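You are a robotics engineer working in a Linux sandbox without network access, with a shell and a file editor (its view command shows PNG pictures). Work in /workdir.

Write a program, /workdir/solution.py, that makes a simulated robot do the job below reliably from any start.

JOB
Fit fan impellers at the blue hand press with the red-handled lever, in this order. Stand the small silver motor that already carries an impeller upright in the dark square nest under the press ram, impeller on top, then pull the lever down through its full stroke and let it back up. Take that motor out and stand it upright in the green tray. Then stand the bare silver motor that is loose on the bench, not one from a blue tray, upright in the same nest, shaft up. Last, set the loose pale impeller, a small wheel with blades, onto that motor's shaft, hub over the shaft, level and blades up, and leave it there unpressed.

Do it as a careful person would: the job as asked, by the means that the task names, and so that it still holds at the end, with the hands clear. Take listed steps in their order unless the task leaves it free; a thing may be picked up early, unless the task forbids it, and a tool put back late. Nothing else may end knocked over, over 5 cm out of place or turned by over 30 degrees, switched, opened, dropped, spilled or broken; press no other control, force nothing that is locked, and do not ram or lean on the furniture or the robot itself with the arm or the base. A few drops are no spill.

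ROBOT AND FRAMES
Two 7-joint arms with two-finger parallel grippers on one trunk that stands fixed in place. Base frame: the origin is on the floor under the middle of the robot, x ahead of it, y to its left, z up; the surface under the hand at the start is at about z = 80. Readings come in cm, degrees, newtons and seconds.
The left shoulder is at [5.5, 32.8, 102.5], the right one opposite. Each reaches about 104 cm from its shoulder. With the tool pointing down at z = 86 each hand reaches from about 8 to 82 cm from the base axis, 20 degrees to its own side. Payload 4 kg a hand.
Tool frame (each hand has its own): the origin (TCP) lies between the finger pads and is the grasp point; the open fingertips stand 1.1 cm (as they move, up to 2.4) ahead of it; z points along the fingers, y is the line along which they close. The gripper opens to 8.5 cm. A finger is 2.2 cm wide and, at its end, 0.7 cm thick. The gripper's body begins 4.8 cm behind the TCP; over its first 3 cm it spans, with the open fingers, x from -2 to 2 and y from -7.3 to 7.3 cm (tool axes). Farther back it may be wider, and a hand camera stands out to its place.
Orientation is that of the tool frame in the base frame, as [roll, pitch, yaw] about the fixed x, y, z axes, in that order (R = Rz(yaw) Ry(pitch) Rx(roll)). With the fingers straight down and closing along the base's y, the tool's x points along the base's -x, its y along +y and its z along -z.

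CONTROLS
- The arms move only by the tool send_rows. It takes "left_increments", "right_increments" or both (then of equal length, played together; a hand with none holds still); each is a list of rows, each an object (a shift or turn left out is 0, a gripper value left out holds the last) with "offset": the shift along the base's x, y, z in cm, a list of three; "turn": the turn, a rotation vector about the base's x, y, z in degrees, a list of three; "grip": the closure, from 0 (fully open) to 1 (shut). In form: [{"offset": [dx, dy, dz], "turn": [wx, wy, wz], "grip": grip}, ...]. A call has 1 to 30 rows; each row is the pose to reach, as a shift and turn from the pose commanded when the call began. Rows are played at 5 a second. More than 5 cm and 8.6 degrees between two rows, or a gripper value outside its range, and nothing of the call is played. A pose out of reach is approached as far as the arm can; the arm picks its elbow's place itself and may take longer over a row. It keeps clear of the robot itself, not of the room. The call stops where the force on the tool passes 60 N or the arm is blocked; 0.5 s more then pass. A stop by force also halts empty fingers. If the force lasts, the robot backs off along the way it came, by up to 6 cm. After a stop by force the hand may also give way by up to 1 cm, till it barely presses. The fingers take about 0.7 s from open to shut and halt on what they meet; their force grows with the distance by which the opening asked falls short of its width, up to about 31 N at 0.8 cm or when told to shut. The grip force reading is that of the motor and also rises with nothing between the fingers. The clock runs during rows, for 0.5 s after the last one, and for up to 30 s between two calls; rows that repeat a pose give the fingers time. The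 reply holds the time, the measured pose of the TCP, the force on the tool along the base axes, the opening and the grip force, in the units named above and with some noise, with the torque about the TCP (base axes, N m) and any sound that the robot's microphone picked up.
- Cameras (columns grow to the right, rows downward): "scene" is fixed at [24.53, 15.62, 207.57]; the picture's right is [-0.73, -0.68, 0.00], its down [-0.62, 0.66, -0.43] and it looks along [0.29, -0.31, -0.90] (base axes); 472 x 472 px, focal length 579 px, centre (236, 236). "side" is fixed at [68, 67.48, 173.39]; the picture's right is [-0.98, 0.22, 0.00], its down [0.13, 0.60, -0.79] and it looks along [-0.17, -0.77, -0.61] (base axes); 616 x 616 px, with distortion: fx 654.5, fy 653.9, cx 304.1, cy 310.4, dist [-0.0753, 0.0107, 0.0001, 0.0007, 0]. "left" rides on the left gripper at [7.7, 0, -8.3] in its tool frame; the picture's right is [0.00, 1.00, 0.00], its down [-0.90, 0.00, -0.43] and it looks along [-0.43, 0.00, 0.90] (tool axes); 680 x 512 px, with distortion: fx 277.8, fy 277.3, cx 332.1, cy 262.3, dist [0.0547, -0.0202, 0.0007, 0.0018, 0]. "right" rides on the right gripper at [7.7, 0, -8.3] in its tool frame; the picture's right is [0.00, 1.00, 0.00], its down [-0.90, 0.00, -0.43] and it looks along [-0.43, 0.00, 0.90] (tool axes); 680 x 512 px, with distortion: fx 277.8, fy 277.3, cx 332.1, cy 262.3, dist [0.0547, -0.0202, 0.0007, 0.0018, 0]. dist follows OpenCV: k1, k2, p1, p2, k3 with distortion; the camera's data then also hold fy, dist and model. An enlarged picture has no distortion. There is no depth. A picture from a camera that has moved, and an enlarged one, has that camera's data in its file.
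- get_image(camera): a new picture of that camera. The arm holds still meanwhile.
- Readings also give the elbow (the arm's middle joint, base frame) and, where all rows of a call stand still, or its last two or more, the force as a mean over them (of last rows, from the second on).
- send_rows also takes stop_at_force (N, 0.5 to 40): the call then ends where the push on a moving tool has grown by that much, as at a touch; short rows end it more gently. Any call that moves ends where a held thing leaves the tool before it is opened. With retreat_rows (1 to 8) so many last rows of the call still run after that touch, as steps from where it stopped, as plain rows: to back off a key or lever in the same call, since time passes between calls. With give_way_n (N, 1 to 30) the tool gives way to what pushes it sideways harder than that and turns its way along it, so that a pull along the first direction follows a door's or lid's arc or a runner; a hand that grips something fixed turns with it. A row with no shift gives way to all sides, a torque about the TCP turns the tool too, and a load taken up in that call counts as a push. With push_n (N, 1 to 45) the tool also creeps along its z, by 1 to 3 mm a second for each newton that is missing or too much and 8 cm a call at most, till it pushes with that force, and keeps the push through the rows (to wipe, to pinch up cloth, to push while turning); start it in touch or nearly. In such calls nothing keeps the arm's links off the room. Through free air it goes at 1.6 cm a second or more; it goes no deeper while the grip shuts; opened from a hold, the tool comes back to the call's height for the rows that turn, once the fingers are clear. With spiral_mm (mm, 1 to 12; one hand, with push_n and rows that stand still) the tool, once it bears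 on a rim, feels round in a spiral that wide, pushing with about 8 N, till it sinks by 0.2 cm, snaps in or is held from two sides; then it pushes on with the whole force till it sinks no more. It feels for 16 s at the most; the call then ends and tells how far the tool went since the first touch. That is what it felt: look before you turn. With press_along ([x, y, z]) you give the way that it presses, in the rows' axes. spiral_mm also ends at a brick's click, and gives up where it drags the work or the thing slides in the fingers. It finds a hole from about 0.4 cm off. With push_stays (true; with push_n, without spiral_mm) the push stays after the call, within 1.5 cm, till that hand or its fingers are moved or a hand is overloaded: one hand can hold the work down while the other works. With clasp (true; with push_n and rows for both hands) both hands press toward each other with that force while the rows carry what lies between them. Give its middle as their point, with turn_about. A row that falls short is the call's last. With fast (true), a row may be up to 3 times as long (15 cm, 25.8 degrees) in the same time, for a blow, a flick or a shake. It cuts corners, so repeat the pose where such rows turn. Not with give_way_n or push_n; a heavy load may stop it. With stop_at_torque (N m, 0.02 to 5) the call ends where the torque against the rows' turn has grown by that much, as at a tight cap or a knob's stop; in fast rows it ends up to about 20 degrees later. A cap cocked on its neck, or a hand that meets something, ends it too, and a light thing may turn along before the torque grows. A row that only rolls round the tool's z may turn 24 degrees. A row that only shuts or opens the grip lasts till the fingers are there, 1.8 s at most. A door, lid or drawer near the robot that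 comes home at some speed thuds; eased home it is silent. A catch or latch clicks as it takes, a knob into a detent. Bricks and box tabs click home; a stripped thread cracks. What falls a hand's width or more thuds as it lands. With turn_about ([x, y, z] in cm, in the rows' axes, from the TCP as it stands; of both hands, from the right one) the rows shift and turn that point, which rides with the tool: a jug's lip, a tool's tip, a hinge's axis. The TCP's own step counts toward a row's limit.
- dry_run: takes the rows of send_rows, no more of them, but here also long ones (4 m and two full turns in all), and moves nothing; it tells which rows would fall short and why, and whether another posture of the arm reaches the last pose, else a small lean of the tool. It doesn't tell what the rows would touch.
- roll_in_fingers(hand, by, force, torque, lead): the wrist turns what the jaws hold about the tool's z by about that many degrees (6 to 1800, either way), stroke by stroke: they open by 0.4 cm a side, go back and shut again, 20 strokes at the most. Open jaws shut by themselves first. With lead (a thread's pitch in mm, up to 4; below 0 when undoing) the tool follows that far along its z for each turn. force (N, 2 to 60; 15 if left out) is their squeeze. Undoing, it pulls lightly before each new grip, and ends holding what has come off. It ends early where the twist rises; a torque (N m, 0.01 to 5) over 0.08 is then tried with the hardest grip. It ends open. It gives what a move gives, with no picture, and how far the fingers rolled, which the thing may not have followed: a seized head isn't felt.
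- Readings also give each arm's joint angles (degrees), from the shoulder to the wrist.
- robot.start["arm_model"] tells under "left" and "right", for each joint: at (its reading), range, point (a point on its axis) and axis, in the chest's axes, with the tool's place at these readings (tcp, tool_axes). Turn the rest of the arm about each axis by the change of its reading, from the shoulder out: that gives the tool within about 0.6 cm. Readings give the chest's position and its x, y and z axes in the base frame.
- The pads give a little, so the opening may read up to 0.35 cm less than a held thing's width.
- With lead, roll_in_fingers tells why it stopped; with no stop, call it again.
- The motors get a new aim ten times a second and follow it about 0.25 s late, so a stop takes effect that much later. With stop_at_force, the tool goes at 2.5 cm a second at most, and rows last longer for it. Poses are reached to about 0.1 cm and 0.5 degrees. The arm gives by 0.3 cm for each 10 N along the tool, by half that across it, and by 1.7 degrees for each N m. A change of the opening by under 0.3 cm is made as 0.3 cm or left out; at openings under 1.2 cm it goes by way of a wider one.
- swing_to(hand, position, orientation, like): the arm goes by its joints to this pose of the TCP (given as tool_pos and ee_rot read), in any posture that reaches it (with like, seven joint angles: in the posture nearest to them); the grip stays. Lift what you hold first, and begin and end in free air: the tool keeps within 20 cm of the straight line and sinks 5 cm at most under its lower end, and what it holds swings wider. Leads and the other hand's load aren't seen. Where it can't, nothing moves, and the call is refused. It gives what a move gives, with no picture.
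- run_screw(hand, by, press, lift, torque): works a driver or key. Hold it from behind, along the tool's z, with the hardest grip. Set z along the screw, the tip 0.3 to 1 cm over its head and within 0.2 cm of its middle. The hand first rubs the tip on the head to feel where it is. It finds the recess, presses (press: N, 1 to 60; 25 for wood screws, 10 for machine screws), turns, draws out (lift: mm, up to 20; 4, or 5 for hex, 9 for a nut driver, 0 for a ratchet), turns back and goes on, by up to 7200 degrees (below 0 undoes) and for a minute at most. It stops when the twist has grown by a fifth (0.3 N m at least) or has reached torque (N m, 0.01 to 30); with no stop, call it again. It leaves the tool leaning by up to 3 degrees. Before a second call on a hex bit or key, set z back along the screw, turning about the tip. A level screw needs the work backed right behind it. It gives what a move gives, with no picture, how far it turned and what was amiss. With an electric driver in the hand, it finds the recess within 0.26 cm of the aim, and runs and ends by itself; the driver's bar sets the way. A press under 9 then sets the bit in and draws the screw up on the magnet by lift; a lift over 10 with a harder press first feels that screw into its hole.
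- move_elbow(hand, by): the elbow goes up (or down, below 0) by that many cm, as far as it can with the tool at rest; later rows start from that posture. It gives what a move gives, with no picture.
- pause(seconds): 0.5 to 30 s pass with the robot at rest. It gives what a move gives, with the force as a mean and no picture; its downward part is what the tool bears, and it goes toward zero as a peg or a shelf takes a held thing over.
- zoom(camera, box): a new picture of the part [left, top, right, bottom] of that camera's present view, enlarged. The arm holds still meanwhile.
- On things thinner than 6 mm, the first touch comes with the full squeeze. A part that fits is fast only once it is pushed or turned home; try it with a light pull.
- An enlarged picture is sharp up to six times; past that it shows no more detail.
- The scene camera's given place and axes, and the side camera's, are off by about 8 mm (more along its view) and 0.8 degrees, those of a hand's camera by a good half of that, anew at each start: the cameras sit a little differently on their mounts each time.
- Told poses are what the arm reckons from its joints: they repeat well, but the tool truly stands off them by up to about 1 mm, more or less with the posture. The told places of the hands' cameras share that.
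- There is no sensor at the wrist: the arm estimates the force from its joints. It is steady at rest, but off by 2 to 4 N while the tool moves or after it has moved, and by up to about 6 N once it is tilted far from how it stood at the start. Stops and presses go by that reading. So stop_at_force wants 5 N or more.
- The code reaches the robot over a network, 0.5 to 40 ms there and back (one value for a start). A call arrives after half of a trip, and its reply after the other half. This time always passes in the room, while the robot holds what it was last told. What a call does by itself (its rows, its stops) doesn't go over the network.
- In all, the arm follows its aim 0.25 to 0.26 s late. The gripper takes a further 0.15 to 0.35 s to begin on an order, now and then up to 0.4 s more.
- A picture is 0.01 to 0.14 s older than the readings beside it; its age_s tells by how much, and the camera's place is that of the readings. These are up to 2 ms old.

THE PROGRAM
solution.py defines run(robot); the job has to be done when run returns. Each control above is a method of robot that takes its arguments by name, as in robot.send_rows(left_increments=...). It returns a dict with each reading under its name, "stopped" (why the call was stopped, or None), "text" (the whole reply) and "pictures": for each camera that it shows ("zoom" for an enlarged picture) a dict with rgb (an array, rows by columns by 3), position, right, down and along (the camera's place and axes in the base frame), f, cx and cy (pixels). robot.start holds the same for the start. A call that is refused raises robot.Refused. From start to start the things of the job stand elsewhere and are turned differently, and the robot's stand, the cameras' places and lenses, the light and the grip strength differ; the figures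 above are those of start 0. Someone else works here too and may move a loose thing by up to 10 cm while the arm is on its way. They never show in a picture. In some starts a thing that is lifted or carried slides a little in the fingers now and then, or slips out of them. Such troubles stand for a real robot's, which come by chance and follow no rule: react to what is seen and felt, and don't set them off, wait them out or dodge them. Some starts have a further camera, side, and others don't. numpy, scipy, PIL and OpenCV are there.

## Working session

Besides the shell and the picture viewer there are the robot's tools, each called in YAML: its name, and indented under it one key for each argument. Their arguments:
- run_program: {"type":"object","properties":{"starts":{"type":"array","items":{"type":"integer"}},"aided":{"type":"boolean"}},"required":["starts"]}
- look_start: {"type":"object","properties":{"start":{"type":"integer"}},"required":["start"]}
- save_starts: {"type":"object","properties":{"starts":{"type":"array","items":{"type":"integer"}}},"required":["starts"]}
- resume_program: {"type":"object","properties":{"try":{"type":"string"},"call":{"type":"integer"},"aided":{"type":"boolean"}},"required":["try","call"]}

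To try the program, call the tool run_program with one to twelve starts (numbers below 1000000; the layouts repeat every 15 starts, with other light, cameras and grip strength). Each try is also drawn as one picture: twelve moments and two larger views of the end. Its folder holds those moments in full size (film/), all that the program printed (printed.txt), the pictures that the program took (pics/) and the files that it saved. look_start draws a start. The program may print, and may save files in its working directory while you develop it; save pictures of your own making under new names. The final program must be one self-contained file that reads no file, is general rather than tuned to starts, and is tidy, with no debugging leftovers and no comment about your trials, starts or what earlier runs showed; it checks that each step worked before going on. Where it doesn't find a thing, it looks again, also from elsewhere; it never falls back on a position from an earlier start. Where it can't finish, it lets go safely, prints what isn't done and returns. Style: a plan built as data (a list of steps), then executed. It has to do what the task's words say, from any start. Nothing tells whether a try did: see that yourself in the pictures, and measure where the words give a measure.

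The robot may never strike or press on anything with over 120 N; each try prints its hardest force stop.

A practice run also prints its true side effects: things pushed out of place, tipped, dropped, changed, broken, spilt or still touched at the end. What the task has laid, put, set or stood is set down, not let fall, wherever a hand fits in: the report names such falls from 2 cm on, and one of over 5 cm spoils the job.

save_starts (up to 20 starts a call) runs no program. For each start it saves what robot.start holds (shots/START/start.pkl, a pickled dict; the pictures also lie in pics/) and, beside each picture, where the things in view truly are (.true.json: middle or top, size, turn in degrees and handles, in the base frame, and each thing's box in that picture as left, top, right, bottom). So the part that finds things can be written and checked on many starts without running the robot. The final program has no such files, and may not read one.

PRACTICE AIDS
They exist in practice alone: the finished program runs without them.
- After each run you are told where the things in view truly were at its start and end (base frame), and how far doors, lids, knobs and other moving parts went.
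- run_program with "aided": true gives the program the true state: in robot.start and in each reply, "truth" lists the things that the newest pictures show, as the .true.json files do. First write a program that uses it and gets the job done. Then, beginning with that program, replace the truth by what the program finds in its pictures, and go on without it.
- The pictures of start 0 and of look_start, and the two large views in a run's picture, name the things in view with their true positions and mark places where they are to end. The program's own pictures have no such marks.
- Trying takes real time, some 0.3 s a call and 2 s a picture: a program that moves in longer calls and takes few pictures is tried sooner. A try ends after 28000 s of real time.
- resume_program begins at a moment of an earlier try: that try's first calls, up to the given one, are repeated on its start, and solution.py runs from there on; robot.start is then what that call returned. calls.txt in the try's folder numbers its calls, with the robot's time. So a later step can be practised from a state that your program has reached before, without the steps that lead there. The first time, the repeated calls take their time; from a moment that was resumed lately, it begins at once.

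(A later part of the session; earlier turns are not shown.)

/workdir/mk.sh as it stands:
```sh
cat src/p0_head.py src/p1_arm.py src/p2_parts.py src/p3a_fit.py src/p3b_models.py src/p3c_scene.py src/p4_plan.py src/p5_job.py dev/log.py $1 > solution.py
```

```bash
cd /workdir; cat src/p4_plan.py; sed -n 1,260p src/p5_job.py
```

```text
# ------------------------------------------------------------------------------- finding the way

MARGINS = (1.5, 1.0, 0.6, 0.25)
TALL = 45.0  # the height that is assumed for the press with its lever, and for unknown things
MOVED_AT_MOST = 10.0  # how far someone else may have shifted a thing


def hand_cloud(tilt, opening, held=None, grip=None, sag=0.0):
    """Points on the hand, the wrist and what is held, from the TCP: ahead, to the left, up."""
    tip, inner, knuckle = pad_tip(opening), opening / 2, 4.6 + 0.32 * opening
    points = [grid([-1.1, 1.1], [inner, inner + 0.75], spaced(tip - 3.75, tip, 1.0))]
    sides = [-1, 1] if tilt < STEEP else [-1]
    for z in spaced(tip - 3.2, -7.8, 1.0):
        outer = np.interp(-z, [3.2 - tip, 4.8], [inner + 1.4, knuckle])
        across = spaced(0 if z < -4.8 else inner, outer, 1.2)
        points.append(grid(np.multiply(sides, 1.95 if z < -3 else 1.35), across, [z]))
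    for z in np.r_[spaced(-7.8, -20, 1.3), -23, -26]:
        body = ring(3.8 if z > -12.5 else 4.7, z, 16)
        points.append(body if tilt < STEEP or z < -18 else body[body[:, 0] < 0.01])
    points.append(grid([-5.4], [0, 1.3, 2.6], spaced(-12.2, -8.5, 1.3)))
    points += [grid([6.4, 9.8], [0, 1.5], [-11.4, -8.2]), grid([7.6], [0, 4.5], [-15, -12.6])]
    points = np.vstack(points)
    points = np.unique(np.vstack([points, points * [1, -1, 1]]).round(3), axis=0) @ tool_axes(0, tilt).T
    wrist = np.vstack([ring(4, -6.5, 6), ring(7.5, -2, 20), ring(7.5, 15, 20)]) - WRIST_TO_TCP * pointing(0, tilt)
    points = np.vstack([points, wrist])
    if held:
        body = [ring(radius, z, 12) for radius, bottom, top in held.bulk for z in (bottom - sag, top)]
        points = np.vstack([points, np.vstack(body) + [grip.back, 0, -grip.up]])
    return points


class Room:
    """Maps of how high things stand on the bench and how low they hang over it."""

    def __init__(self, scene, without=None):
        self.level = scene.level
        self.floor = np.full(MAP_SHAPE, -np.inf, np.float32)
        self.ceiling = np.full(MAP_SHAPE, np.inf, np.float32)
        self.grown = {}
        solids = [scene.press.place(rectangle(*box)) for box in PRESS_STANDING]
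        solids += [scene.press.place(rectangle(-NEST_OUTER, NEST_OUTER, -NEST_OUTER, NEST_OUTER, NEST_RIM))]
        if scene.tray is not None:
            solids += [scene.tray.place(wall) for wall in tray_walls(TRAY_HEIGHT)]
        elif scene.former_tray is not None:
            x, y = TRAY_HALF + MOVED_AT_MOST
            solids += [scene.former_tray.place(rectangle(-x, x, -y, y, TRAY_HEIGHT))]
        for kind, pose in scene.parts.items():
            if kind is not without:
                solids += [pose.place(np.vstack([ring(radius, z, 16) for z in (bottom, top)]))
                           for radius, bottom, top in kind.bulk]
        for solid in sorted(solids, key=lambda points: points[:, 2].max()):
            draw(self.floor, solid, solid[:, 2].max())
        for box in reversed(PRESS_HANGING):
            solid = scene.press.place(rectangle(*box))
            draw(self.ceiling, solid, solid[0, 2])
        self.floor[scene.clutter] = self.level + TALL

    def free(self, points):
        """Whether all the points keep well away from everything."""
        cells = tuple(np.clip((points[:, :2] - MAP_CORNER) / CELL, 0, np.subtract(MAP_SHAPE, 1)).astype(int).T)
        tops = np.where(np.isfinite(self.ceiling), self.level + TALL, np.maximum(self.floor, self.level))
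        return np.all(points[:, 2] > cv2.dilate(tops.astype(np.float32), disc(2.0))[cells] + 1.5)

    def limits(self, poses, cloud, margin):
        """Lowest and highest TCP height at each pose that keeps this far beside everything."""
        if margin not in self.grown:
            self.grown[margin] = cv2.dilate(self.floor, disc(margin)), cv2.erode(self.ceiling, disc(margin))
        floor, ceiling = self.grown[margin]
        yaw = np.radians(poses[..., 3:]).astype(np.float32)
        ahead, left, up = cloud.T.astype(np.float32)
        cells = ((poses[..., :2] - MAP_CORNER) / CELL + 0.5).astype(np.float32)
        row = cells[..., :1] + (np.cos(yaw) * ahead - np.sin(yaw) * left) / CELL
        column = cells[..., 1:] + (np.sin(yaw) * ahead + np.cos(yaw) * left) / CELL
        cell = (np.clip(row, 0, MAP_SHAPE[0] - 1).astype(np.int32) * MAP_SHAPE[1]
                + np.clip(column, 0, MAP_SHAPE[1] - 1).astype(np.int32))
        return (floor.ravel()[cell] - up).max(-1), (ceiling.ravel()[cell] - up).min(-1)

    def clearance(self, poses, cloud, rise):
        """The widest margin with which the hand can stand at each pose and rise from it; 0 if none."""
        best = np.zeros(len(poses))
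        for margin in reversed(MARGINS):
            low, high = self.limits(poses, cloud, margin)
            best[(low + min(margin, 0.35) <= poses[:, 2]) & (poses[:, 2] + rise + 0.5 <= high)] = margin
        return best


def route(arm, room, start, goal, cloud, tilt, lowest):
    """A curve of poses (x, y, z, yaw) from over the start to over the goal, short and low.

    Carrying low keeps a slip from becoming a fall. Curves with two free control points are
    compared; each gets the least height that clears what is under the hand.
    """
    def curves(controls, count):
        t = np.linspace(0, 1, count)[:, None]
        return (start + t * (goal - start) + 3 * t * (1 - t) ** 2 * controls[:, :1]
                + 3 * t ** 2 * (1 - t) * controls[:, 1:])

    def lifted(paths, margin):
        low, high = room.limits(paths, cloud, margin)
        low = ndimage.maximum_filter1d(np.maximum(low + 1.0, lowest), 2, axis=1)
        low[:, [0, -1]] = np.maximum(low[:, [0, -1]], [start[2], goal[2]])
        steps = np.linalg.norm(np.diff(paths, axis=1) * [1, 1, 0, 0.2], axis=-1)
        along = np.cumsum(np.pad(steps, ((0, 0), (1, 0))), axis=1)
        paths[..., 2] = (low[:, None] - np.abs(along[:, None] - along[..., None])).max(-1)
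        slack = arm.slack(paths[..., :3], paths[..., 3], tilt)
        cost = np.sum(steps * (1 + 0.7 * (paths[:, 1:, 2] - lowest) + np.maximum(2 - slack[:, 1:], 0)), axis=1)
        allowed = np.minimum(slack[:, [0, -1]].min(axis=1, keepdims=True) - 0.5, 0)
        blocked = (paths[..., 2] > np.minimum(high - 0.5, max(lowest + 20, start[2], goal[2]))) | (slack < allowed)
        return np.where(blocked.any(axis=1), np.inf, cost)

    random = np.random.default_rng(0)
    for margin in MARGINS:
        controls = random.normal(size=(300, 2, 4)) * [20, 20, 0, 40] * np.linspace(0, 1, 300)[:, None, None]
        costs = lifted(curves(controls, 24), margin)
        nearby = controls[costs.argmin()] + random.normal(size=(100, 2, 4)) * [3, 3, 0, 8]
        controls, costs = np.vstack([controls, nearby]), np.r_[costs, lifted(curves(nearby, 24), margin)]
        paths = curves(controls[np.argsort(costs)[:12]], 100)
        costs = lifted(paths, margin)
        if np.isfinite(costs.min()):
            return paths[costs.argmin()]
    return None


# ------------------------------------------------------------------------------------- the places

HOVER = 6.8  # how far over a grip the hand waits and looks


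class Place:
    """Where a part is to stand: the spots (x, y, z, approach) on offer, and whether a part sits there."""
    standoff, height = 0.0, 0.8  # how far before and above the spot the carrying ends
    tolerance = 0.25  # how far beside the spot a part may be let go
    grips = slice(None)  # which of a part's grips suit the place
    final = True  # whether a part that is found there can be left as it is

    def renew(self, scene, spot):
        """The spot after a last look from close by; None if another has to be chosen."""
        return spot

    def viewpoint(self, scene, tool):
        """Where the hand goes from the pose in which it let go, to look at the result."""
        return tool + [0, 0, HOVER, 0]


class Nest(Place):
    grips = slice(1)

    def spots(self, scene):
        return grid(*scene.press.at[:, None], scene.press.yaw + spaced(-35, 35, 5))

    def holds(self, scene, pose):
        offset = pose.at - scene.press.at
        return np.hypot(*offset[:2]) < 0.45 and abs(offset[2]) < 0.3 and pose.lean < 5

    def viewpoint(self, scene, tool=None):
        return BY_THE_BODY.tool(np.r_[scene.press.at + HOVER * UP, scene.press.yaw])


class Tray(Place):
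    def spots(self, scene):
        reach = TRAY_HALF - TRAY_WALL - 3.2
        feet = scene.tray.place(grid(spaced(-reach[0], reach[0], 1.4), spaced(-reach[1], reach[1], 1.6), [TRAY_FLOOR]))
        return np.vstack([grid(*foot[:, None], spaced(-130, 40, 7.5)) for foot in feet])

    def holds(self, scene, pose):
        if scene.tray is None:
            return False
        inside = scene.tray.local(pose.at)
        return np.all(np.abs(inside[:2]) < TRAY_HALF - TRAY_WALL - 1.2) and inside[2] < 1.0 and pose.lean < 6

    def renew(self, scene, spot):
        before = scene.tray
        scene.check_tray(scene.picture())
        if scene.tray is None:
            raise Trouble("the tray is not where it was")
        return spot if scene.tray is before else None


class Shaft(Place):
    standoff, height, tolerance, grips = 8.0, -3.5, 0.035, slice(1)

    def spots(self, scene):
        return grid(*scene.parts[BARE].place([0, 0, SHAFT_TIP])[:, None], scene.press.yaw + spaced(-8, 8, 4))

    def holds(self, scene, pose):
        if BARE not in scene.parts:
            return False
        offset = pose.at - scene.parts[BARE].place([0, 0, SHAFT_TIP])
        return np.hypot(*offset[:2]) < 0.3 and abs(offset[2]) < 0.4 and pose.lean < 6

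    def renew(self, scene, spot):
        """Only check that the motor stands where the steeper look from above has found it."""
        seen, _ = scene.measure(BARE, [scene.parts[BARE]], [0.6, 0.6, 0.05, 0, 0, 0])
        if seen is None or np.linalg.norm(seen.at - scene.parts[BARE].at) > 0.4:
            del scene.parts[BARE]
            raise Trouble("the bare motor is not where it was")
        return spot

    def viewpoint(self, scene, tool):
        return tool + np.r_[2 * UP - 7 * heading(tool[3]), 0]


class OpenBench(Place):
    """Free bench near a point, from where a part can be taken with level fingers."""
    final = False

    def __init__(self, near):
        self.near = near

    def feet(self, scene, span):
        feet = grid(*(self.near[:2, None] + spaced(-span, span, 3)), [scene.level])
        inland = ndimage.distance_transform_edt(scene.bench) * CELL
        feet = feet[np.array([inland[cell_of(foot)] > 6 for foot in feet]) & (scene.ground(BARE, feet) == scene.level)]
        around = np.vstack([ring(radius, 0, 24) for radius in (2, 4, 6)])
        return feet[Room(scene).limits(np.column_stack([feet, np.zeros(len(feet))]), around, 1.0)[0] < scene.level]

    def spots(self, scene):
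        return np.vstack([np.empty((0, 4))] + [grid(*foot[:, None], spaced(-180, 120, 20)) for foot in self.feet(scene, 21)])

    def holds(self, scene, pose):
        return pose.lean < 5


class Clearing(OpenBench):
    """Free bench where the hand can turn a fallen part up: across the arm's reach, so the wrist stays bent."""

    def __init__(self, near, kind, turn_up):
        super().__init__(near)
        self.kind, self.turn_up, self.grips = kind, turn_up, slice(1) if turn_up else slice(1, None)

    def spots(self, scene):
        feet, room, first, last = self.feet(scene, 60), Room(scene, without=self.kind), self.kind.grips[0], self.kind.raised_grip
        outward = np.degrees(np.arctan2(*(feet - scene.arm.shoulder).T[1::-1]))
        spots = np.vstack([np.column_stack([feet, outward + side]) for side in (-95, -75, -55, 55, 75, 95)])
        for tilt in spaced(first.tilt, last.tilt, 15):
            spots = spots[scene.arm.slack(spots[:, :3] + 5 * UP, spots[:, 3], tilt) > 3]
        for grip in (first, last):
            spots = spots[room.clearance(grip.tool(spots), hand_cloud(grip.tilt, grip.opening), HOVER) >= 1]
        return spots


# ---------------------------------------------------------------------------------------- the job

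MOST_LEAN = 27  # from which a motor that is let go still rocks back onto its foot
CARRY_GAP, TRAVEL_HEIGHT, LEVER_TILT, LOOKOUT_TILT = 1.7, 10.0, 87, 36
HOME = np.array([47.0, -7.0, 102.0, -45.0])  # free air in front of the machines, where the wrist changes its bend
LOOKOUTS = np.array([[[42, 26, 108, -5], [42, 2, 108, 0], [42, -22, 108, -15]],
                     [[36, -12, 108, -20], [36, 12, 108, -5], [36, 36, 108, 0]]], float)


class Job:
    def __init__(self, robot):
        self.robot = robot
        self.arm = Arm(robot, "left")
        self.scene = Scene(robot, self.arm)
        self.nest_gauged = False  # whether the nest's height was measured on the motor in it
        self.dropped = None  # a part that has left the fingers, and is to be set down anew wherever it landed

    # Moving about

    @property
    def here(self):
        return np.r_[self.arm.position, self.arm.yaw]

    def follow(self, path, tilts, step):
        """Go along planned poses at an even pace, with a short rest at either end."""
        lengths = np.linalg.norm(np.diff(path, axis=0) * [1, 1, 1, 0.45], axis=1)
        along = np.r_[0, np.cumsum(lengths)]
        table = np.column_stack([path, np.linspace(*tilts, len(path))])
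        marks = np.r_[0, spaced(0, along[-1], step), along[-1]]
        rows = np.column_stack([np.interp(marks, along, column) for column in table.T])
        self.arm.follow([(row[:3], tool_axes(*row[3:])) for row in rows], 1.05 * step)

    def glide(self, goal, tilt):
        """Take the empty hand to a pose (x, y, z, yaw), over the low things and round the tall ones, if it can."""
        tilts = (self.arm.tilt, tilt)
        if np.any(np.abs(self.here - goal) > [0.4, 0.4, 0.4, 1.5]) or abs(tilts[0] - tilt) > 1.5:
            cloud = np.vstack([hand_cloud(each, self.arm.opening) for each in tilts])
            lowest = max(self.scene.level + TRAVEL_HEIGHT, min(self.here[2], goal[2]))
            path = route(self.arm, Room(self.scene), self.here, goal, cloud, tilt, lowest)
            if path is None:
                return False
            self.follow(np.vstack([self.here, path, goal]), tilts, 3.5)
        self.arm.raise_elbow()
        return True

    def cross(self, goal, tilt):
        """Glide to a pose; if there is no way, draw back, and if need be change the tilt at home."""
        if not self.glide(goal, tilt):
            log("draw back")
            self.arm.feel_along(-3 * self.arm.axes[:, 2], 8)
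            detour = [(HOME, max(self.arm.tilt, 0)), (HOME, max(tilt, 0)), (goal, tilt)]
            if not self.glide(goal, tilt) and not all(self.glide(*leg) for leg in detour):
                raise Trouble("no free way for the hand")

    def swing(self, goal, tilt):
        """Go by the joints into the posture for a pose; with the arm held high if the direct way is not free."""
        first, last = self.arm.reading("joint angles"), self.arm.posture(goal, tilt)
        high = [np.r_[angles[0], 0, angles[2], 90, angles[4:]] for angles in (first, last)]
        room, hand = Room(self.scene), hand_cloud(0, self.arm.opening) @ tool_axes(0, 0)
        for postures in ([first, last], [first, *high, last]):
            way = np.vstack([np.linspace(*ends, 40) for ends in zip(postures, postures[1:])])
            if room.free(np.vstack([Pose(*self.arm.forward(angles)).place(hand) for angles in way])):
                for angles in postures[1:]:
                    self.arm.swing(angles)
                return
        raise Trouble("no free way to swing the arm")

    def travel(self, goal, tilt, opening):
        """Go to a pose, by way of home if the wrist has to bend the other way or a joint is wound up."""
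        _, _, upper_twist, _, lower_twist, bend, _ = self.arm.reading("joint angles")
        wound = abs(upper_twist) > 110 or abs(lower_twist) > 135
        if wound or (bend > 0) != (tilt < STEEP) or (bend > 0) != (self.arm.tilt < STEEP):
            with suppress(FellShort):
                if (bend > 0) != (self.arm.tilt < STEEP) and not wound:
                    raised = np.maximum(self.here, [-np.inf, -np.inf, self.scene.level + TRAVEL_HEIGHT, -np.inf])
                    self.cross(raised, 0 if bend > 0 else 70)
                self.cross(HOME, 0 if self.arm.tilt < STEEP else 70)
            self.swing(HOME, max(tilt, 0))
        self.cross(goal, tilt)
        if abs(self.arm.opening - opening) > 0.3:
            self.arm.set_opening(opening)

    # Looking

    def get_ready(self):
        """Turn the right arm aside, bring the left one into its working posture and look over the bench."""
        other = Arm(self.robot, "right")
        angles = other.reading("joint angles")
        wanted = -70 * np.sign(other.model_axes[0, 2])
        first = np.clip(angles[0] + wanted, *(other.limits[0] + [6, -6])) - angles[0]
        angles[0] += first
        angles[2] += (wanted - first) * np.sign(other.model_axes[0, 2] * other.model_axes[2, 2])
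        other.swing(angles)
        self.arm.swing(self.arm.posture(LOOKOUTS[0, 0], LOOKOUT_TILT))
        self.survey()

    def survey(self):
        """Look over the bench from high up; from further places as long as something is missing."""
        scene, pictures = self.scene, []
        if scene.clutter is not None:
            self.travel(LOOKOUTS[0, 0], LOOKOUT_TILT, FULL_OPENING)
            self.swing(LOOKOUTS[0, 0], LOOKOUT_TILT)
        for lookouts in LOOKOUTS:
            for lookout in lookouts:
                self.follow(np.array([self.here, lookout]), (LOOKOUT_TILT, LOOKOUT_TILT), 4.0)
                if scene.mounting is None:
                    scene.calibrate()
                if scene.mounting is not None:
                    pictures.append(scene.look())
            if scene.press is not None:
                if scene.clutter is None:
                    scene.find_press(pictures)
                scene.find_tray(pictures)
                scene.map_bench(pictures)
                if scene.tray is not None and len(scene.parts) == len(scene.loose):
                    return
        if scene.press is None:
            raise Trouble("the press is not to be seen")

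    def find(self, kind, place):
        """Make sure that the part and its place are known; tells whether it is itself or has fallen over."""
        def missing():
            if self.scene.form(kind) not in self.scene.parts:
                return kind.name
            return "green tray" if isinstance(place, Tray) and self.scene.tray is None else None

        if missing():
            self.survey()
        if missing():
            raise Trouble(f"the {missing()} is not to be seen")
        return self.scene.form(kind)

    # Taking and setting down

    def rate(self, room, grip, poses, rise):
        """A cost for each hand pose: low with room round the fingers and the arm far from its limits."""
        slack = np.minimum(*(self.arm.slack(poses[:, :3] + up * UP, poses[:, 3], grip.tilt) for up in (0, rise)))
        clearance = room.clearance(poses, hand_cloud(grip.tilt, grip.opening), rise)
        cost = 15 / np.maximum(clearance, 0.01) + 2.5 * np.maximum(5 - slack, 0)
        return np.where((clearance > 0) & (slack > 0), cost, np.inf)

    def carrying_way(self, room, kind, grip, start, spot, place):
```

```bash
cd /workdir; sed -n 261,620p src/p5_job.py; cat dev/log.py dev/mishap.py
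```

```text
        goal = grip.tool(spot) - place.standoff * np.r_[heading(spot[3]), 0] + [0, 0, place.height, 0]
        gap = CARRY_GAP + (self.scene.load.sunk if self.scene.load else 0)
        cloud = hand_cloud(grip.tilt, grip.width, kind, grip, sag=gap - 1)
        return route(self.arm, room, start, goal, cloud, grip.tilt, self.scene.level + grip.up + gap)

    def pair(self, kind, grip, starts, costs, place):
        """Of the hand poses to start from and the place's spots, the best two that have a way between them."""
        room, spots = Room(self.scene, without=kind), place.spots(self.scene)
        spots[:, 3] = grip.approach(spots[:, 3])
        costs = (costs[:, None] + np.linalg.norm((starts[:, None] - spots) * [0.3, 0.3, 0, 0.12], axis=-1)
                 + self.rate(room, grip, grip.tool(spots), 1.0 if place.standoff else HOVER))
        for _ in range(5):
            if not np.isfinite(costs).any():
                break
            start, spot = np.unravel_index(costs.argmin(), costs.shape)
            if self.carrying_way(room, kind, grip, starts[start], spots[spot], place) is not None:
                return starts[start], spots[spot]
            costs[np.ix_(np.abs(starts[:, 3] - starts[start, 3]) < 20, np.abs(spots[:, 3] - spots[spot, 3]) < 20)] = np.inf
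        return None

    def choose(self, kind, place):
        """The grip, the direction to take the part from, and the spot to set it on."""
        room, part, press = Room(self.scene, without=kind), self.scene.parts[kind], self.scene.press
        under_ram = np.linalg.norm((part.at - press.at)[:2]) < 4
        yaws = press.yaw + spaced(-45, 45, 5) if under_ram else spaced(-180, 120, 5)
        for grip in kind.grips[place.grips]:
            takes = grip.tool(grid(*part.at[:, None], yaws if grip.turn is None else [grip.approach(part.yaw)]))
            costs = self.rate(room, grip, takes, HOVER)
            found = np.isfinite(costs).any() and self.pair(kind, grip, takes, costs, place)
            if found:
                return grip, found[0][3], found[1]
        raise NoWay(f"no free way to take the {kind.name} and set it down")

    def approach(self, kind, place):
        """Hover over the part until what is seen there agrees with the plan; None if it needs no moving."""
        scene = self.scene
        for count in range(6):
            if self.find(kind, place) is not kind:
                raise Trouble(f"the {kind.name} is not as it was")
            if place.final and kind is not self.dropped and place.holds(scene, scene.parts[kind]):
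                return None
            grip, yaw, spot = self.choose(kind, place)
            parts, tray = dict(scene.parts), scene.tray
            self.travel(grip.tool(np.r_[parts[kind].at + HOVER * UP, yaw]), grip.tilt, grip.opening)
            picture = scene.look(closely=kind)
            if not count:
                scene.check_tray(picture)
            if len(scene.parts) < len(parts) or tray is not None and scene.tray is None:
                self.survey()
            elif scene.tray is tray and all(each in parts and np.linalg.norm(pose.at - parts[each].at) < 0.6
                                            for each, pose in scene.parts.items()):
                seen = yaw if grip.turn is None else grip.approach(scene.parts[kind].yaw)
                if abs(seen - yaw) < 10:
                    return grip, seen, spot
        raise Trouble(f"the {kind.name} does not stay put")

    def take(self, kind, grip, yaw):
        """From hovering, sink round the part and close the fingers on it."""
        part = self.scene.parts[kind]
        position, axes = grip.tool(np.r_[part.at, yaw])[:3], tool_axes(yaw, grip.tilt)
        self.arm.follow([(position + (HOVER - 1) * UP, axes)], 1.0)
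        if self.arm.send([(position + height * UP, axes) for height in spaced(HOVER - 1.4, 0, 0.45)], stop_at_force=9):
            raise Trouble("the fingers met something on their way down")
        self.arm.set_opening(0)
        log("TAKEN", kind.name, grip.tilt, grip.up, self.arm.opening)
        self.scene.load, self.dropped = Load(kind, grip, self.arm.pose.relative(part)), None
        self.scene.loose.remove(kind)
        del self.scene.parts[kind]
        if not self.holding():
            raise Trouble(f"the fingers did not close on the {kind.name}")

    def holding(self):
        width = self.scene.load.grip.width if self.scene.load else np.nan
        return max(width - 0.65, width / 2) < self.arm.opening < width + 0.35

    def in_hand(self):
        """The pose of the held part, as the camera shows it; it may have slid down and tipped forward."""
        kind, tool = self.scene.load.kind, self.arm.pose
        if not self.holding():
            raise Trouble(f"the {kind.name} has left the fingers")
        last, side = tool.carry(self.scene.load.pose), np.cross(UP, heading(self.arm.yaw))
        if self.scene.load.grip.blind or isinstance(kind, Fallen):
            return last
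        pivot = tool.at + self.scene.load.grip.back * heading(self.arm.yaw)
        guesses = [Pose(pivot + turn(lean * side) @ (last.at - drop * UP - pivot), turn(lean * side) @ last.axes)
                   for lean in (0, 10, 20, 30, -10, 45) for drop in (0, 0.5, 1.0, 1.5)]
        pose, _ = self.scene.measure(kind, guesses, [0.5, 0.5, 0.5, 6, 6, 10], 4.5)
        if pose is None:
            raise Trouble(f"the {kind.name} is not seen in the fingers")
        self.scene.load.pose = tool.relative(pose)
        return pose

    def carry(self, place, spot=None):
        """Bring the held part close to a spot of the place, choosing another if need be."""
        kind, grip = self.scene.load.kind, self.scene.load.grip
        for _ in range(3):
            if spot is None:
                spot = (self.pair(kind, grip, self.here[None], np.zeros(1), place) or (None, None))[1]
            path = None if spot is None else self.carrying_way(Room(self.scene), kind, grip, self.here, spot, place)
            if path is not None:
                self.follow(np.vstack([self.here, path]), (grip.tilt, grip.tilt), 1.8)
                spot = place.renew(self.scene, spot)
                if spot is not None:
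                    return spot
            spot = None
        raise Trouble(f"no free way to carry the {kind.name}")

    def set_down(self, place, spot):
        """Level the held part, bring its foot over the spot, lower it until it bears and let go."""
        kind, grip, arm = self.scene.load.kind, self.scene.load.grip, self.arm
        held = self.in_hand()
        for _ in range(3):
            if held.lean > MOST_LEAN and place.final:
                raise Trouble(f"the {kind.name} hangs askew in the fingers")
            levelling = turn(np.degrees(np.cross(held.axes[:, 2], UP)) * (1.5 < held.lean < 6))
            axes, target = levelling @ arm.axes, spot[:3] + levelling @ (arm.position - held.at)
            low = 0.5 + kind.bulk[0][0] * np.sin(np.radians(held.lean))
            over = max(arm.position[2] - target[2], low + 0.3) * UP
            arm.follow([(np.r_[arm.position[:2], target[2]] + over, axes), (target + over, axes), (target + low * UP, axes)], 1.0)
            held = self.in_hand()
            log("  off", held.at - spot[:3])
            if np.linalg.norm(held.at - spot[:3] - low * UP) < 0.25:
                break
        miss = (held.at - spot[:3]) * [1, 1, 0]
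        for left in reversed(range(6)):
            if not arm.lower_to_touch(low + 0.8, -0.8 * miss):
                raise Trouble(f"the {kind.name} met nothing to stand on")
            miss = (arm.pose.carry(self.scene.load.pose).at - spot[:3]) * [1, 1, 0]
            log("  touch", arm.pose.carry(self.scene.load.pose).at - spot[:3], arm.reading("force"))
            if np.linalg.norm(miss) < place.tolerance or not left:
                break
            arm.shift(low * UP)
        if held.lean > 6:
            arm.set_opening(grip.width + 0.4)
            arm.follow([(grip.tool(np.r_[spot[:3], arm.yaw])[:3] - 0.1 * UP, arm.axes)], 0.15)
        self.let_go()
        self.scene.parts[kind] = standing(spot[:3], spot[3] - (grip.turn or 0))

    def let_go(self):
        log("LETGO")
        self.arm.set_opening(self.scene.load.grip.opening)
        self.scene.loose.append(self.scene.load.kind)
        self.scene.load = None

    def turn_up(self, spot):
        """Turn the hand up with a fallen part in it, keeping that part just off the bench."""
        kind, held = self.scene.load.kind, self.scene.load.pose.carry(self.scene.load.kind.rest)
        points = held.place(np.vstack([ring(radius, z, 16) for radius, *heights in kind.upright.bulk for z in heights]))
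        grip, start, waypoints = kind.raised_grip, self.arm.position, []
        goal = grip.tool(spot)[:3]
        for part in spaced(0, 1, 1 / 14):
            axes = tool_axes(spot[3], kind.grips[0].tilt + part * (grip.tilt - kind.grips[0].tilt))
            height = spot[2] + 1.2 - (points @ axes[2]).min()
            waypoints.append((np.r_[(start + part * (goal - start))[:2], height], axes))
        self.arm.follow(waypoints, 3.0)
        self.scene.load = Load(kind.raised, grip, Pose(goal, axes).relative(standing(spot[:3], spot[3])))

    def put(self, kind, place):
        """Move a part to a place, and look that it sits there."""
        plan = self.approach(kind, place)
        if plan is None:
            return
        grip, yaw, spot = plan
        self.take(kind, grip, yaw)
        spot = self.carry(place, spot)
        if isinstance(kind, Fallen) and grip is kind.grips[0]:
            self.turn_up(spot)
            kind, grip = kind.raised, kind.raised_grip
        self.set_down(place, spot)
        try:
            viewpoint = place.viewpoint(self.scene, grip.tool(spot))
            self.arm.follow([(np.r_[self.here[:2], viewpoint[2]], tool_axes(spot[3], grip.tilt))], 0.6)
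            self.cross(viewpoint, grip.tilt)
        except Trouble:
            del self.scene.parts[kind]
            raise
        picture = self.scene.look(closely=kind)
        if isinstance(place, Tray):
            self.scene.check_tray(picture)
        if kind not in self.scene.parts or not place.holds(self.scene, self.scene.parts[kind]):
            raise Trouble(f"the {kind.name} does not sit right")

    def move(self, kind, place):
        """Put a part in its place: first stand it up if it has fallen; go by the open bench if it is hemmed in."""
        while True:
            form = self.find(kind, place)
            goal = place if form is kind else Clearing(self.scene.parts[form].at, form, turn_up=True)
            try:
                self.put(form, goal)
            except NoWay:
                near = self.scene.parts[form].at
                self.put(form, OpenBench(near) if form is kind else Clearing(near, form, turn_up=False))
                self.put(form, goal)
            if form is kind:
                return

    # The lever

    def lever_pose(self, angle, aim):
        """The hand as a fork round the handle, pointing along aim, with the lever pulled by that angle."""
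        elevation = np.radians(LEVER_REST + angle)
        handle = self.scene.press.axes @ [np.cos(elevation), 0, np.sin(elevation)]
        closing = unit(np.cross(aim, handle))
        position = self.scene.press.place(LEVER_PIVOT) + LEVER_GRIP * handle - 0.5 * aim
        return position, np.column_stack([np.cross(closing, aim), closing, aim])

    def lever_angle(self, aim):
        x, _, z = self.scene.press.local(self.arm.position + 0.5 * aim) - LEVER_PIVOT
        return np.degrees(np.arctan2(z, x)) % 360 - LEVER_REST

    def pull_lever(self):
        """Pull the lever to its stop with the fingers loosely round the handle, and guide it back."""
        def slack(yaw):
            aim = pointing(yaw, LEVER_TILT)
            positions = [self.lever_pose(angle, aim)[0] for angle in (0, 35, 70, 106)]
            return self.arm.slack(np.array(positions + [positions[0] - 21 * aim]), yaw, LEVER_TILT).min()

        yaw = max(self.scene.press.yaw + spaced(-30, -60, 5), key=slack)
        aim = pointing(yaw, LEVER_TILT)
        position, axes = self.lever_pose(0, aim)
        self.travel(np.r_[position - 21 * aim, yaw], LEVER_TILT, 6.5)
        self.arm.follow([(position - 7 * aim, axes)], 2.5)
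        if self.arm.send([(position - gap * aim, axes) for gap in spaced(6.5, 0, 0.5)], stop_at_force=10):
            raise Trouble("the fingers met something beside the handle")
        self.arm.set_opening(3.4)

        def sweep(first, last):
            poses = [self.lever_pose(angle, aim) for angle in spaced(first, last, 3 if last < 90 else 0.75)[1:]]
            return self.arm.send(poses, origin=self.lever_pose(first, aim))

        angle, reached, at_stop = 0, 0, False
        for goal in [87, *range(99, 120, 3)]:
            if sweep(angle, goal):
                angle = self.lever_angle(aim)
                break
            gained, angle, reached = self.lever_angle(aim) - reached, goal, self.lever_angle(aim)
            force = np.linalg.norm(self.arm.reading("force"))
            log("lever", goal, reached, force)
            at_stop = reached > LEVER_STROKE - 1.5 and gained < 1.2 or reached > LEVER_STROKE + 2.5
            if at_stop or force > 48:
                break
        sweep(angle, 80)
        sweep(80, 0)
        self.arm.set_opening(6.5)
        self.arm.follow([(position - 7 * aim, axes), (position - 21 * aim, tool_axes(yaw, LEVER_TILT))], 2.5)
        if reached < LEVER_STROKE - 1.5:
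            raise Trouble("the lever did not go through its stroke")

    def wheel_in_nest(self):
        """How much higher than an unpressed one the impeller in the nest seems."""
        self.travel(Nest().viewpoint(self.scene), BY_THE_BODY.tilt, BY_THE_BODY.opening)
        pose, _ = self.scene.measure(FITTED, [self.scene.parts[FITTED]])
        if pose is None or np.linalg.norm(pose.at - self.scene.press.at) > 1:
            del self.scene.parts[FITTED]
            raise Trouble("the motor is not seen in the nest")
        log("wheel height", self.scene.above_ground(FITTED, pose))
        return self.scene.above_ground(FITTED, pose)

    def press_impeller(self):
        """Work the lever, and look that the impeller went down the shaft."""
        if not self.nest_gauged:
            self.scene.press.at[2] += self.wheel_in_nest()
            self.nest_gauged = True
        self.pull_lever()
        if self.wheel_in_nest() > (PRESSED.wheel - FITTED.wheel) / 2:
            raise Trouble("the impeller was not pressed on")
        self.scene.parts[PRESSED] = self.scene.parts.pop(FITTED)
        self.scene.loose[self.scene.loose.index(FITTED)] = PRESSED

    # Getting clear

    def stand_clear(self):
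        """Lift the empty hand over the low things and draw it back a little, as far as the arm allows."""
        goal = np.r_[self.here[:2], max(self.here[2], self.scene.level + TRAVEL_HEIGHT + 1), self.here[3]]
        goals = goal - np.outer([4, 2, 0], np.r_[heading(goal[3]), 0])
        slack = self.arm.slack(goals[:, :3], goal[3], self.arm.tilt)
        self.cross(goals[np.minimum(slack, 1).argmax()], self.arm.tilt)

    def recover(self):
        """After trouble: stand what is still held on the bench, get clear and look again."""
        if self.holding():
            with suppress(Trouble, self.robot.Refused):
                bench = OpenBench(self.arm.position)
                self.set_down(bench, self.carry(bench))
        if self.holding():
            with suppress(self.robot.Refused):
                self.arm.lower_to_touch(self.arm.position[2] - self.scene.level - 1.5)
        if self.scene.load is not None:
            self.dropped = self.scene.load.kind
            self.let_go()
        if self.scene.clutter is not None:
            self.stand_clear()
            self.scene.look()


# --------------------------------------------------------------------------------------- the plan

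@dataclass(frozen=True)
class Step:
    """One step of the job; one that rests on the last has that one checked again before a new attempt."""
    words: str
    action: Callable
    arguments: tuple = ()
    rests_on_last: bool = False


PLAN = [
    Step("look over the bench", Job.get_ready),
    Step("stand the motor that carries an impeller in the nest", Job.move, (FITTED, Nest())),
    Step("pull the lever through its stroke and let it back up", Job.press_impeller, rests_on_last=True),
    Step("stand that motor in the green tray", Job.move, (PRESSED, Tray())),
    Step("stand the bare motor in the nest", Job.move, (BARE, Nest())),
    Step("set the loose impeller on its shaft", Job.move, (WHEEL, Shaft()), rests_on_last=True),
    Step("take the hand away", Job.stand_clear),
]
ATTEMPTS = 8


def attempt(robot, job, steps):
    """Carry out the steps; after trouble, get into a safe state. Tells whether all went well."""
    try:
        for step in steps:
            step.action(job, *step.arguments)
        return True
    except (Trouble, robot.Refused) as trouble:
        print(f"Trouble while trying to {step.words}: {trouble}.")
        log("TROUBLE", trouble, job.here, job.arm.tilt, job.arm.opening, [f.name for f in __import__("traceback").extract_tb(trouble.__traceback__)][1:])
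    try:
        job.recover()
    except (Trouble, robot.Refused) as trouble:
        print(f"Trouble while getting clear: {trouble}.")
    return False


def run(robot):
    job = Job(robot)
    LOG.job = job
    for number, step in enumerate(PLAN):
        again = PLAN[number - step.rests_on_last:number + 1]
        if not any(attempt(robot, job, again if count else [step]) for count in range(ATTEMPTS)):
            print("Not done: " + "; ".join(each.words for each in PLAN[number:]) + ".")
            return
        log("DONE", step.words)
    print("The job is done.")


class LOG:
    job = None
    count = 0


def log(*items):
    def show(x):
        if isinstance(x, np.ndarray):
            return "[" + " ".join(f"{v:.2f}" for v in x) + "]"
        return f"{x:.2f}" if isinstance(x, (float, np.floating)) else str(x)
    if LOG.job is not None:
        with open("log.txt", "a") as f:
            f.write(f"{LOG.job.arm.reply['time']:.0f} " + " ".join(map(show, items)) + "\n")


def _dump_pictures(original):
    def picture(self, *a, **k):
        import pickle
        p = original(self, *a, **k)
        if p is not None and LOG.job is not None:
            LOG.count += 1
            flat = lambda q: None if q is None else (q.at, q.axes)
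            pickle.dump(dict(n=LOG.count, time=self.arm.reply["time"], camera=flat(p.camera), tool=flat(self.arm.pose), opening=self.arm.opening,
                             press=flat(self.press), tray=flat(self.tray), parts={k.name: flat(v) for k, v in self.parts.items()}, args=a),
                        open("shots.pkl", "ab"))
        return p
    return picture


Scene.picture = _dump_pictures(Scene.picture)


def _dump_trouble(original):
    def recover(self):
        import pickle, sys, traceback
        sc, flat = self.scene, lambda q: None if q is None else (q.at, q.axes)
        pickle.dump(dict(time=self.arm.reply["time"], reply={k: v for k, v in self.arm.reply.items() if k.startswith("left")},
                         press=flat(sc.press), tray=flat(sc.tray), parts={k.name: flat(v) for k, v in sc.parts.items()},
                         bench=None if sc.bench is None else np.packbits(sc.bench), clutter=None if sc.clutter is None else np.packbits(sc.clutter),
                         model={k: self.robot.start[k] for k in ("arm_model", "chest axes", "chest position")}),
                    open("troubles.pkl", "ab"))
        return original(self)
    return recover


Job.recover = _dump_trouble(Job.recover)


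# ---- practice harness: lets parts go in mid-carry, or knocks them over, to produce fallen parts
MISHAP = dict(kinds=MISHAP_KINDS, left=dict())
_follow = Job.follow


def _rng(job, name):
    return np.random.default_rng(int(np.asarray(job.robot.start["pictures"]["left"]["rgb"], np.int64).sum()) + len(name))


def _follow_and_lose(self, path, tilts, step):
    load = self.scene.load
    name = load and load.kind.name
    if load is None or name not in MISHAP["kinds"] or MISHAP["left"].get(name, 1) == 0:
        return _follow(self, path, tilts, step)
    MISHAP["left"][name] = 0
    rng = _rng(self, name)
    cut = int(len(path) * rng.uniform(*MISHAP["kinds"][name]))
    _follow(self, path[:max(cut, 3)], tilts, step)
    arm, room = self.arm, Room(self.scene)
    if load.kind is not WHEEL:
        for lift, tilt, roll in ((1.2, -42, 0), (2.0, 0, 42 * rng.choice([-1, 1]))):
            axes = tool_axes(arm.yaw, arm.tilt + tilt) @ turn([0, 0, roll])
            cloud = hand_cloud(0, load.grip.opening) @ tool_axes(0, 0) @ (turn(-arm.yaw * UP) @ axes).T
            here = self.here + [0, 0, lift, 0]
            low, high = room.limits(np.array([here, here + np.r_[-3 * heading(arm.yaw) + 2 * UP, 0]]), cloud, 1.5)
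            if low.max() + 0.5 < here[2] < high.min() - 3 and here[2] + cloud[:, 2].min() > self.scene.level + 0.7:
                start = arm.axes
                rotation = turn_between(start, axes)
                arm.follow([(here[:3], start), (here[:3], axes)], 1.0)
                arm.set_opening(load.grip.opening)
                arm.follow([(here[:3] - 3 * heading(here[3]) + 2 * UP, axes), (here[:3] - 3 * heading(here[3]) + 2 * UP, tool_axes(here[3], arm.tilt if tilt else load.grip.tilt))], 1.5)
                break
        else:
            arm.set_opening(load.grip.opening)
    else:
        arm.set_opening(6.8)
    log("MISHAP", name, self.here)
    raise Trouble("practice mishap")


Job.follow = _follow_and_lose
_put = Job.put


def _put_and_knock(self, kind, place):
    """Knock a motor over in the nest: a bare or fitted one once it is there, a pressed one before it is taken."""
    name = "knock " + kind.name
    due = name in MISHAP["kinds"] and MISHAP["left"].get(name, 1)
    if not (due and kind is PRESSED):
        _put(self, kind, place)
    if due and (kind is PRESSED or isinstance(place, Nest)):
        MISHAP["left"][name] = 0
        arm, at, way = self.arm, self.scene.parts[kind].at, heading(_rng(self, name).uniform(*MISHAP["kinds"][name]))
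        self.travel(Nest().viewpoint(self.scene), 70, 0)
        axes = arm.axes
        tip = at + (3.2 if kind is BARE else 5.0) * UP - 1.9 * axes[:, 2]
        reach = kind.bulk[-1][0] + 1.5
        arm.follow([(np.r_[(tip - reach * way)[:2], arm.position[2]], axes), (tip - reach * way, axes)], 1.0)
        arm.feel_along((reach + 1.2) * way, 12)
        arm.shift(3 * UP)
        arm.set_opening(6)
        log("MISHAP", name, way)
        del self.scene.parts[kind]
        raise Trouble("practice mishap")


Job.put = _put_and_knock
```

```bash
cd /workdir; sh mk.sh; python -c "import solution; print('ok')"; cat dev/show.sh; ls dev; ls runs | tail -5
```

```text
ok
# show.sh RUN FROM TO [width]
sed -n "/$2/,/$3/p" /workdir/runs/$1/log.txt | grep -v "candidate\|no fit\|snapped\|  off\|tray\( check\)\? [0-9]\|lever [0-9]\| J \|touch" | sed -e 's/; the commanded pose is now the measured one//; s/pressed motor/P/g; s/motor with the loose impeller/F/g; s/bare motor/B/g; s/(left hand)//; s/stopped in row//' -e "s/'//g" | cut -c1-${4:-190}
aided_run.py
aided_scene.py
base.py
coverage.py
e1.py
e2.py
e3.py
e4.py
e5.py
e6.py
e7.py
e8.py
fallen_all.py
fallen_eval.py
flip_eval.py
k1.py
k2.py
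log.py
mishap.py
mounts.pkl
pics.py
room_dbg.py
rows.pkl
shape.py
shots.py
show.sh
slides.py
sub.py
sv.py
t_arm.py
t_lever.py
t_plan.py
tray_eval.py
trouble.py
u.py
vl.py
w1.py
w2.py
w3.py
w4.py
w5.py
w6.py
w7.py
w8.py
w9.py
x1.py
y1.py
y2.py
y3.py
y4.py
y5.py
y6.py
029_start81
029_start82
029_start83
029_start84
029_start85
```

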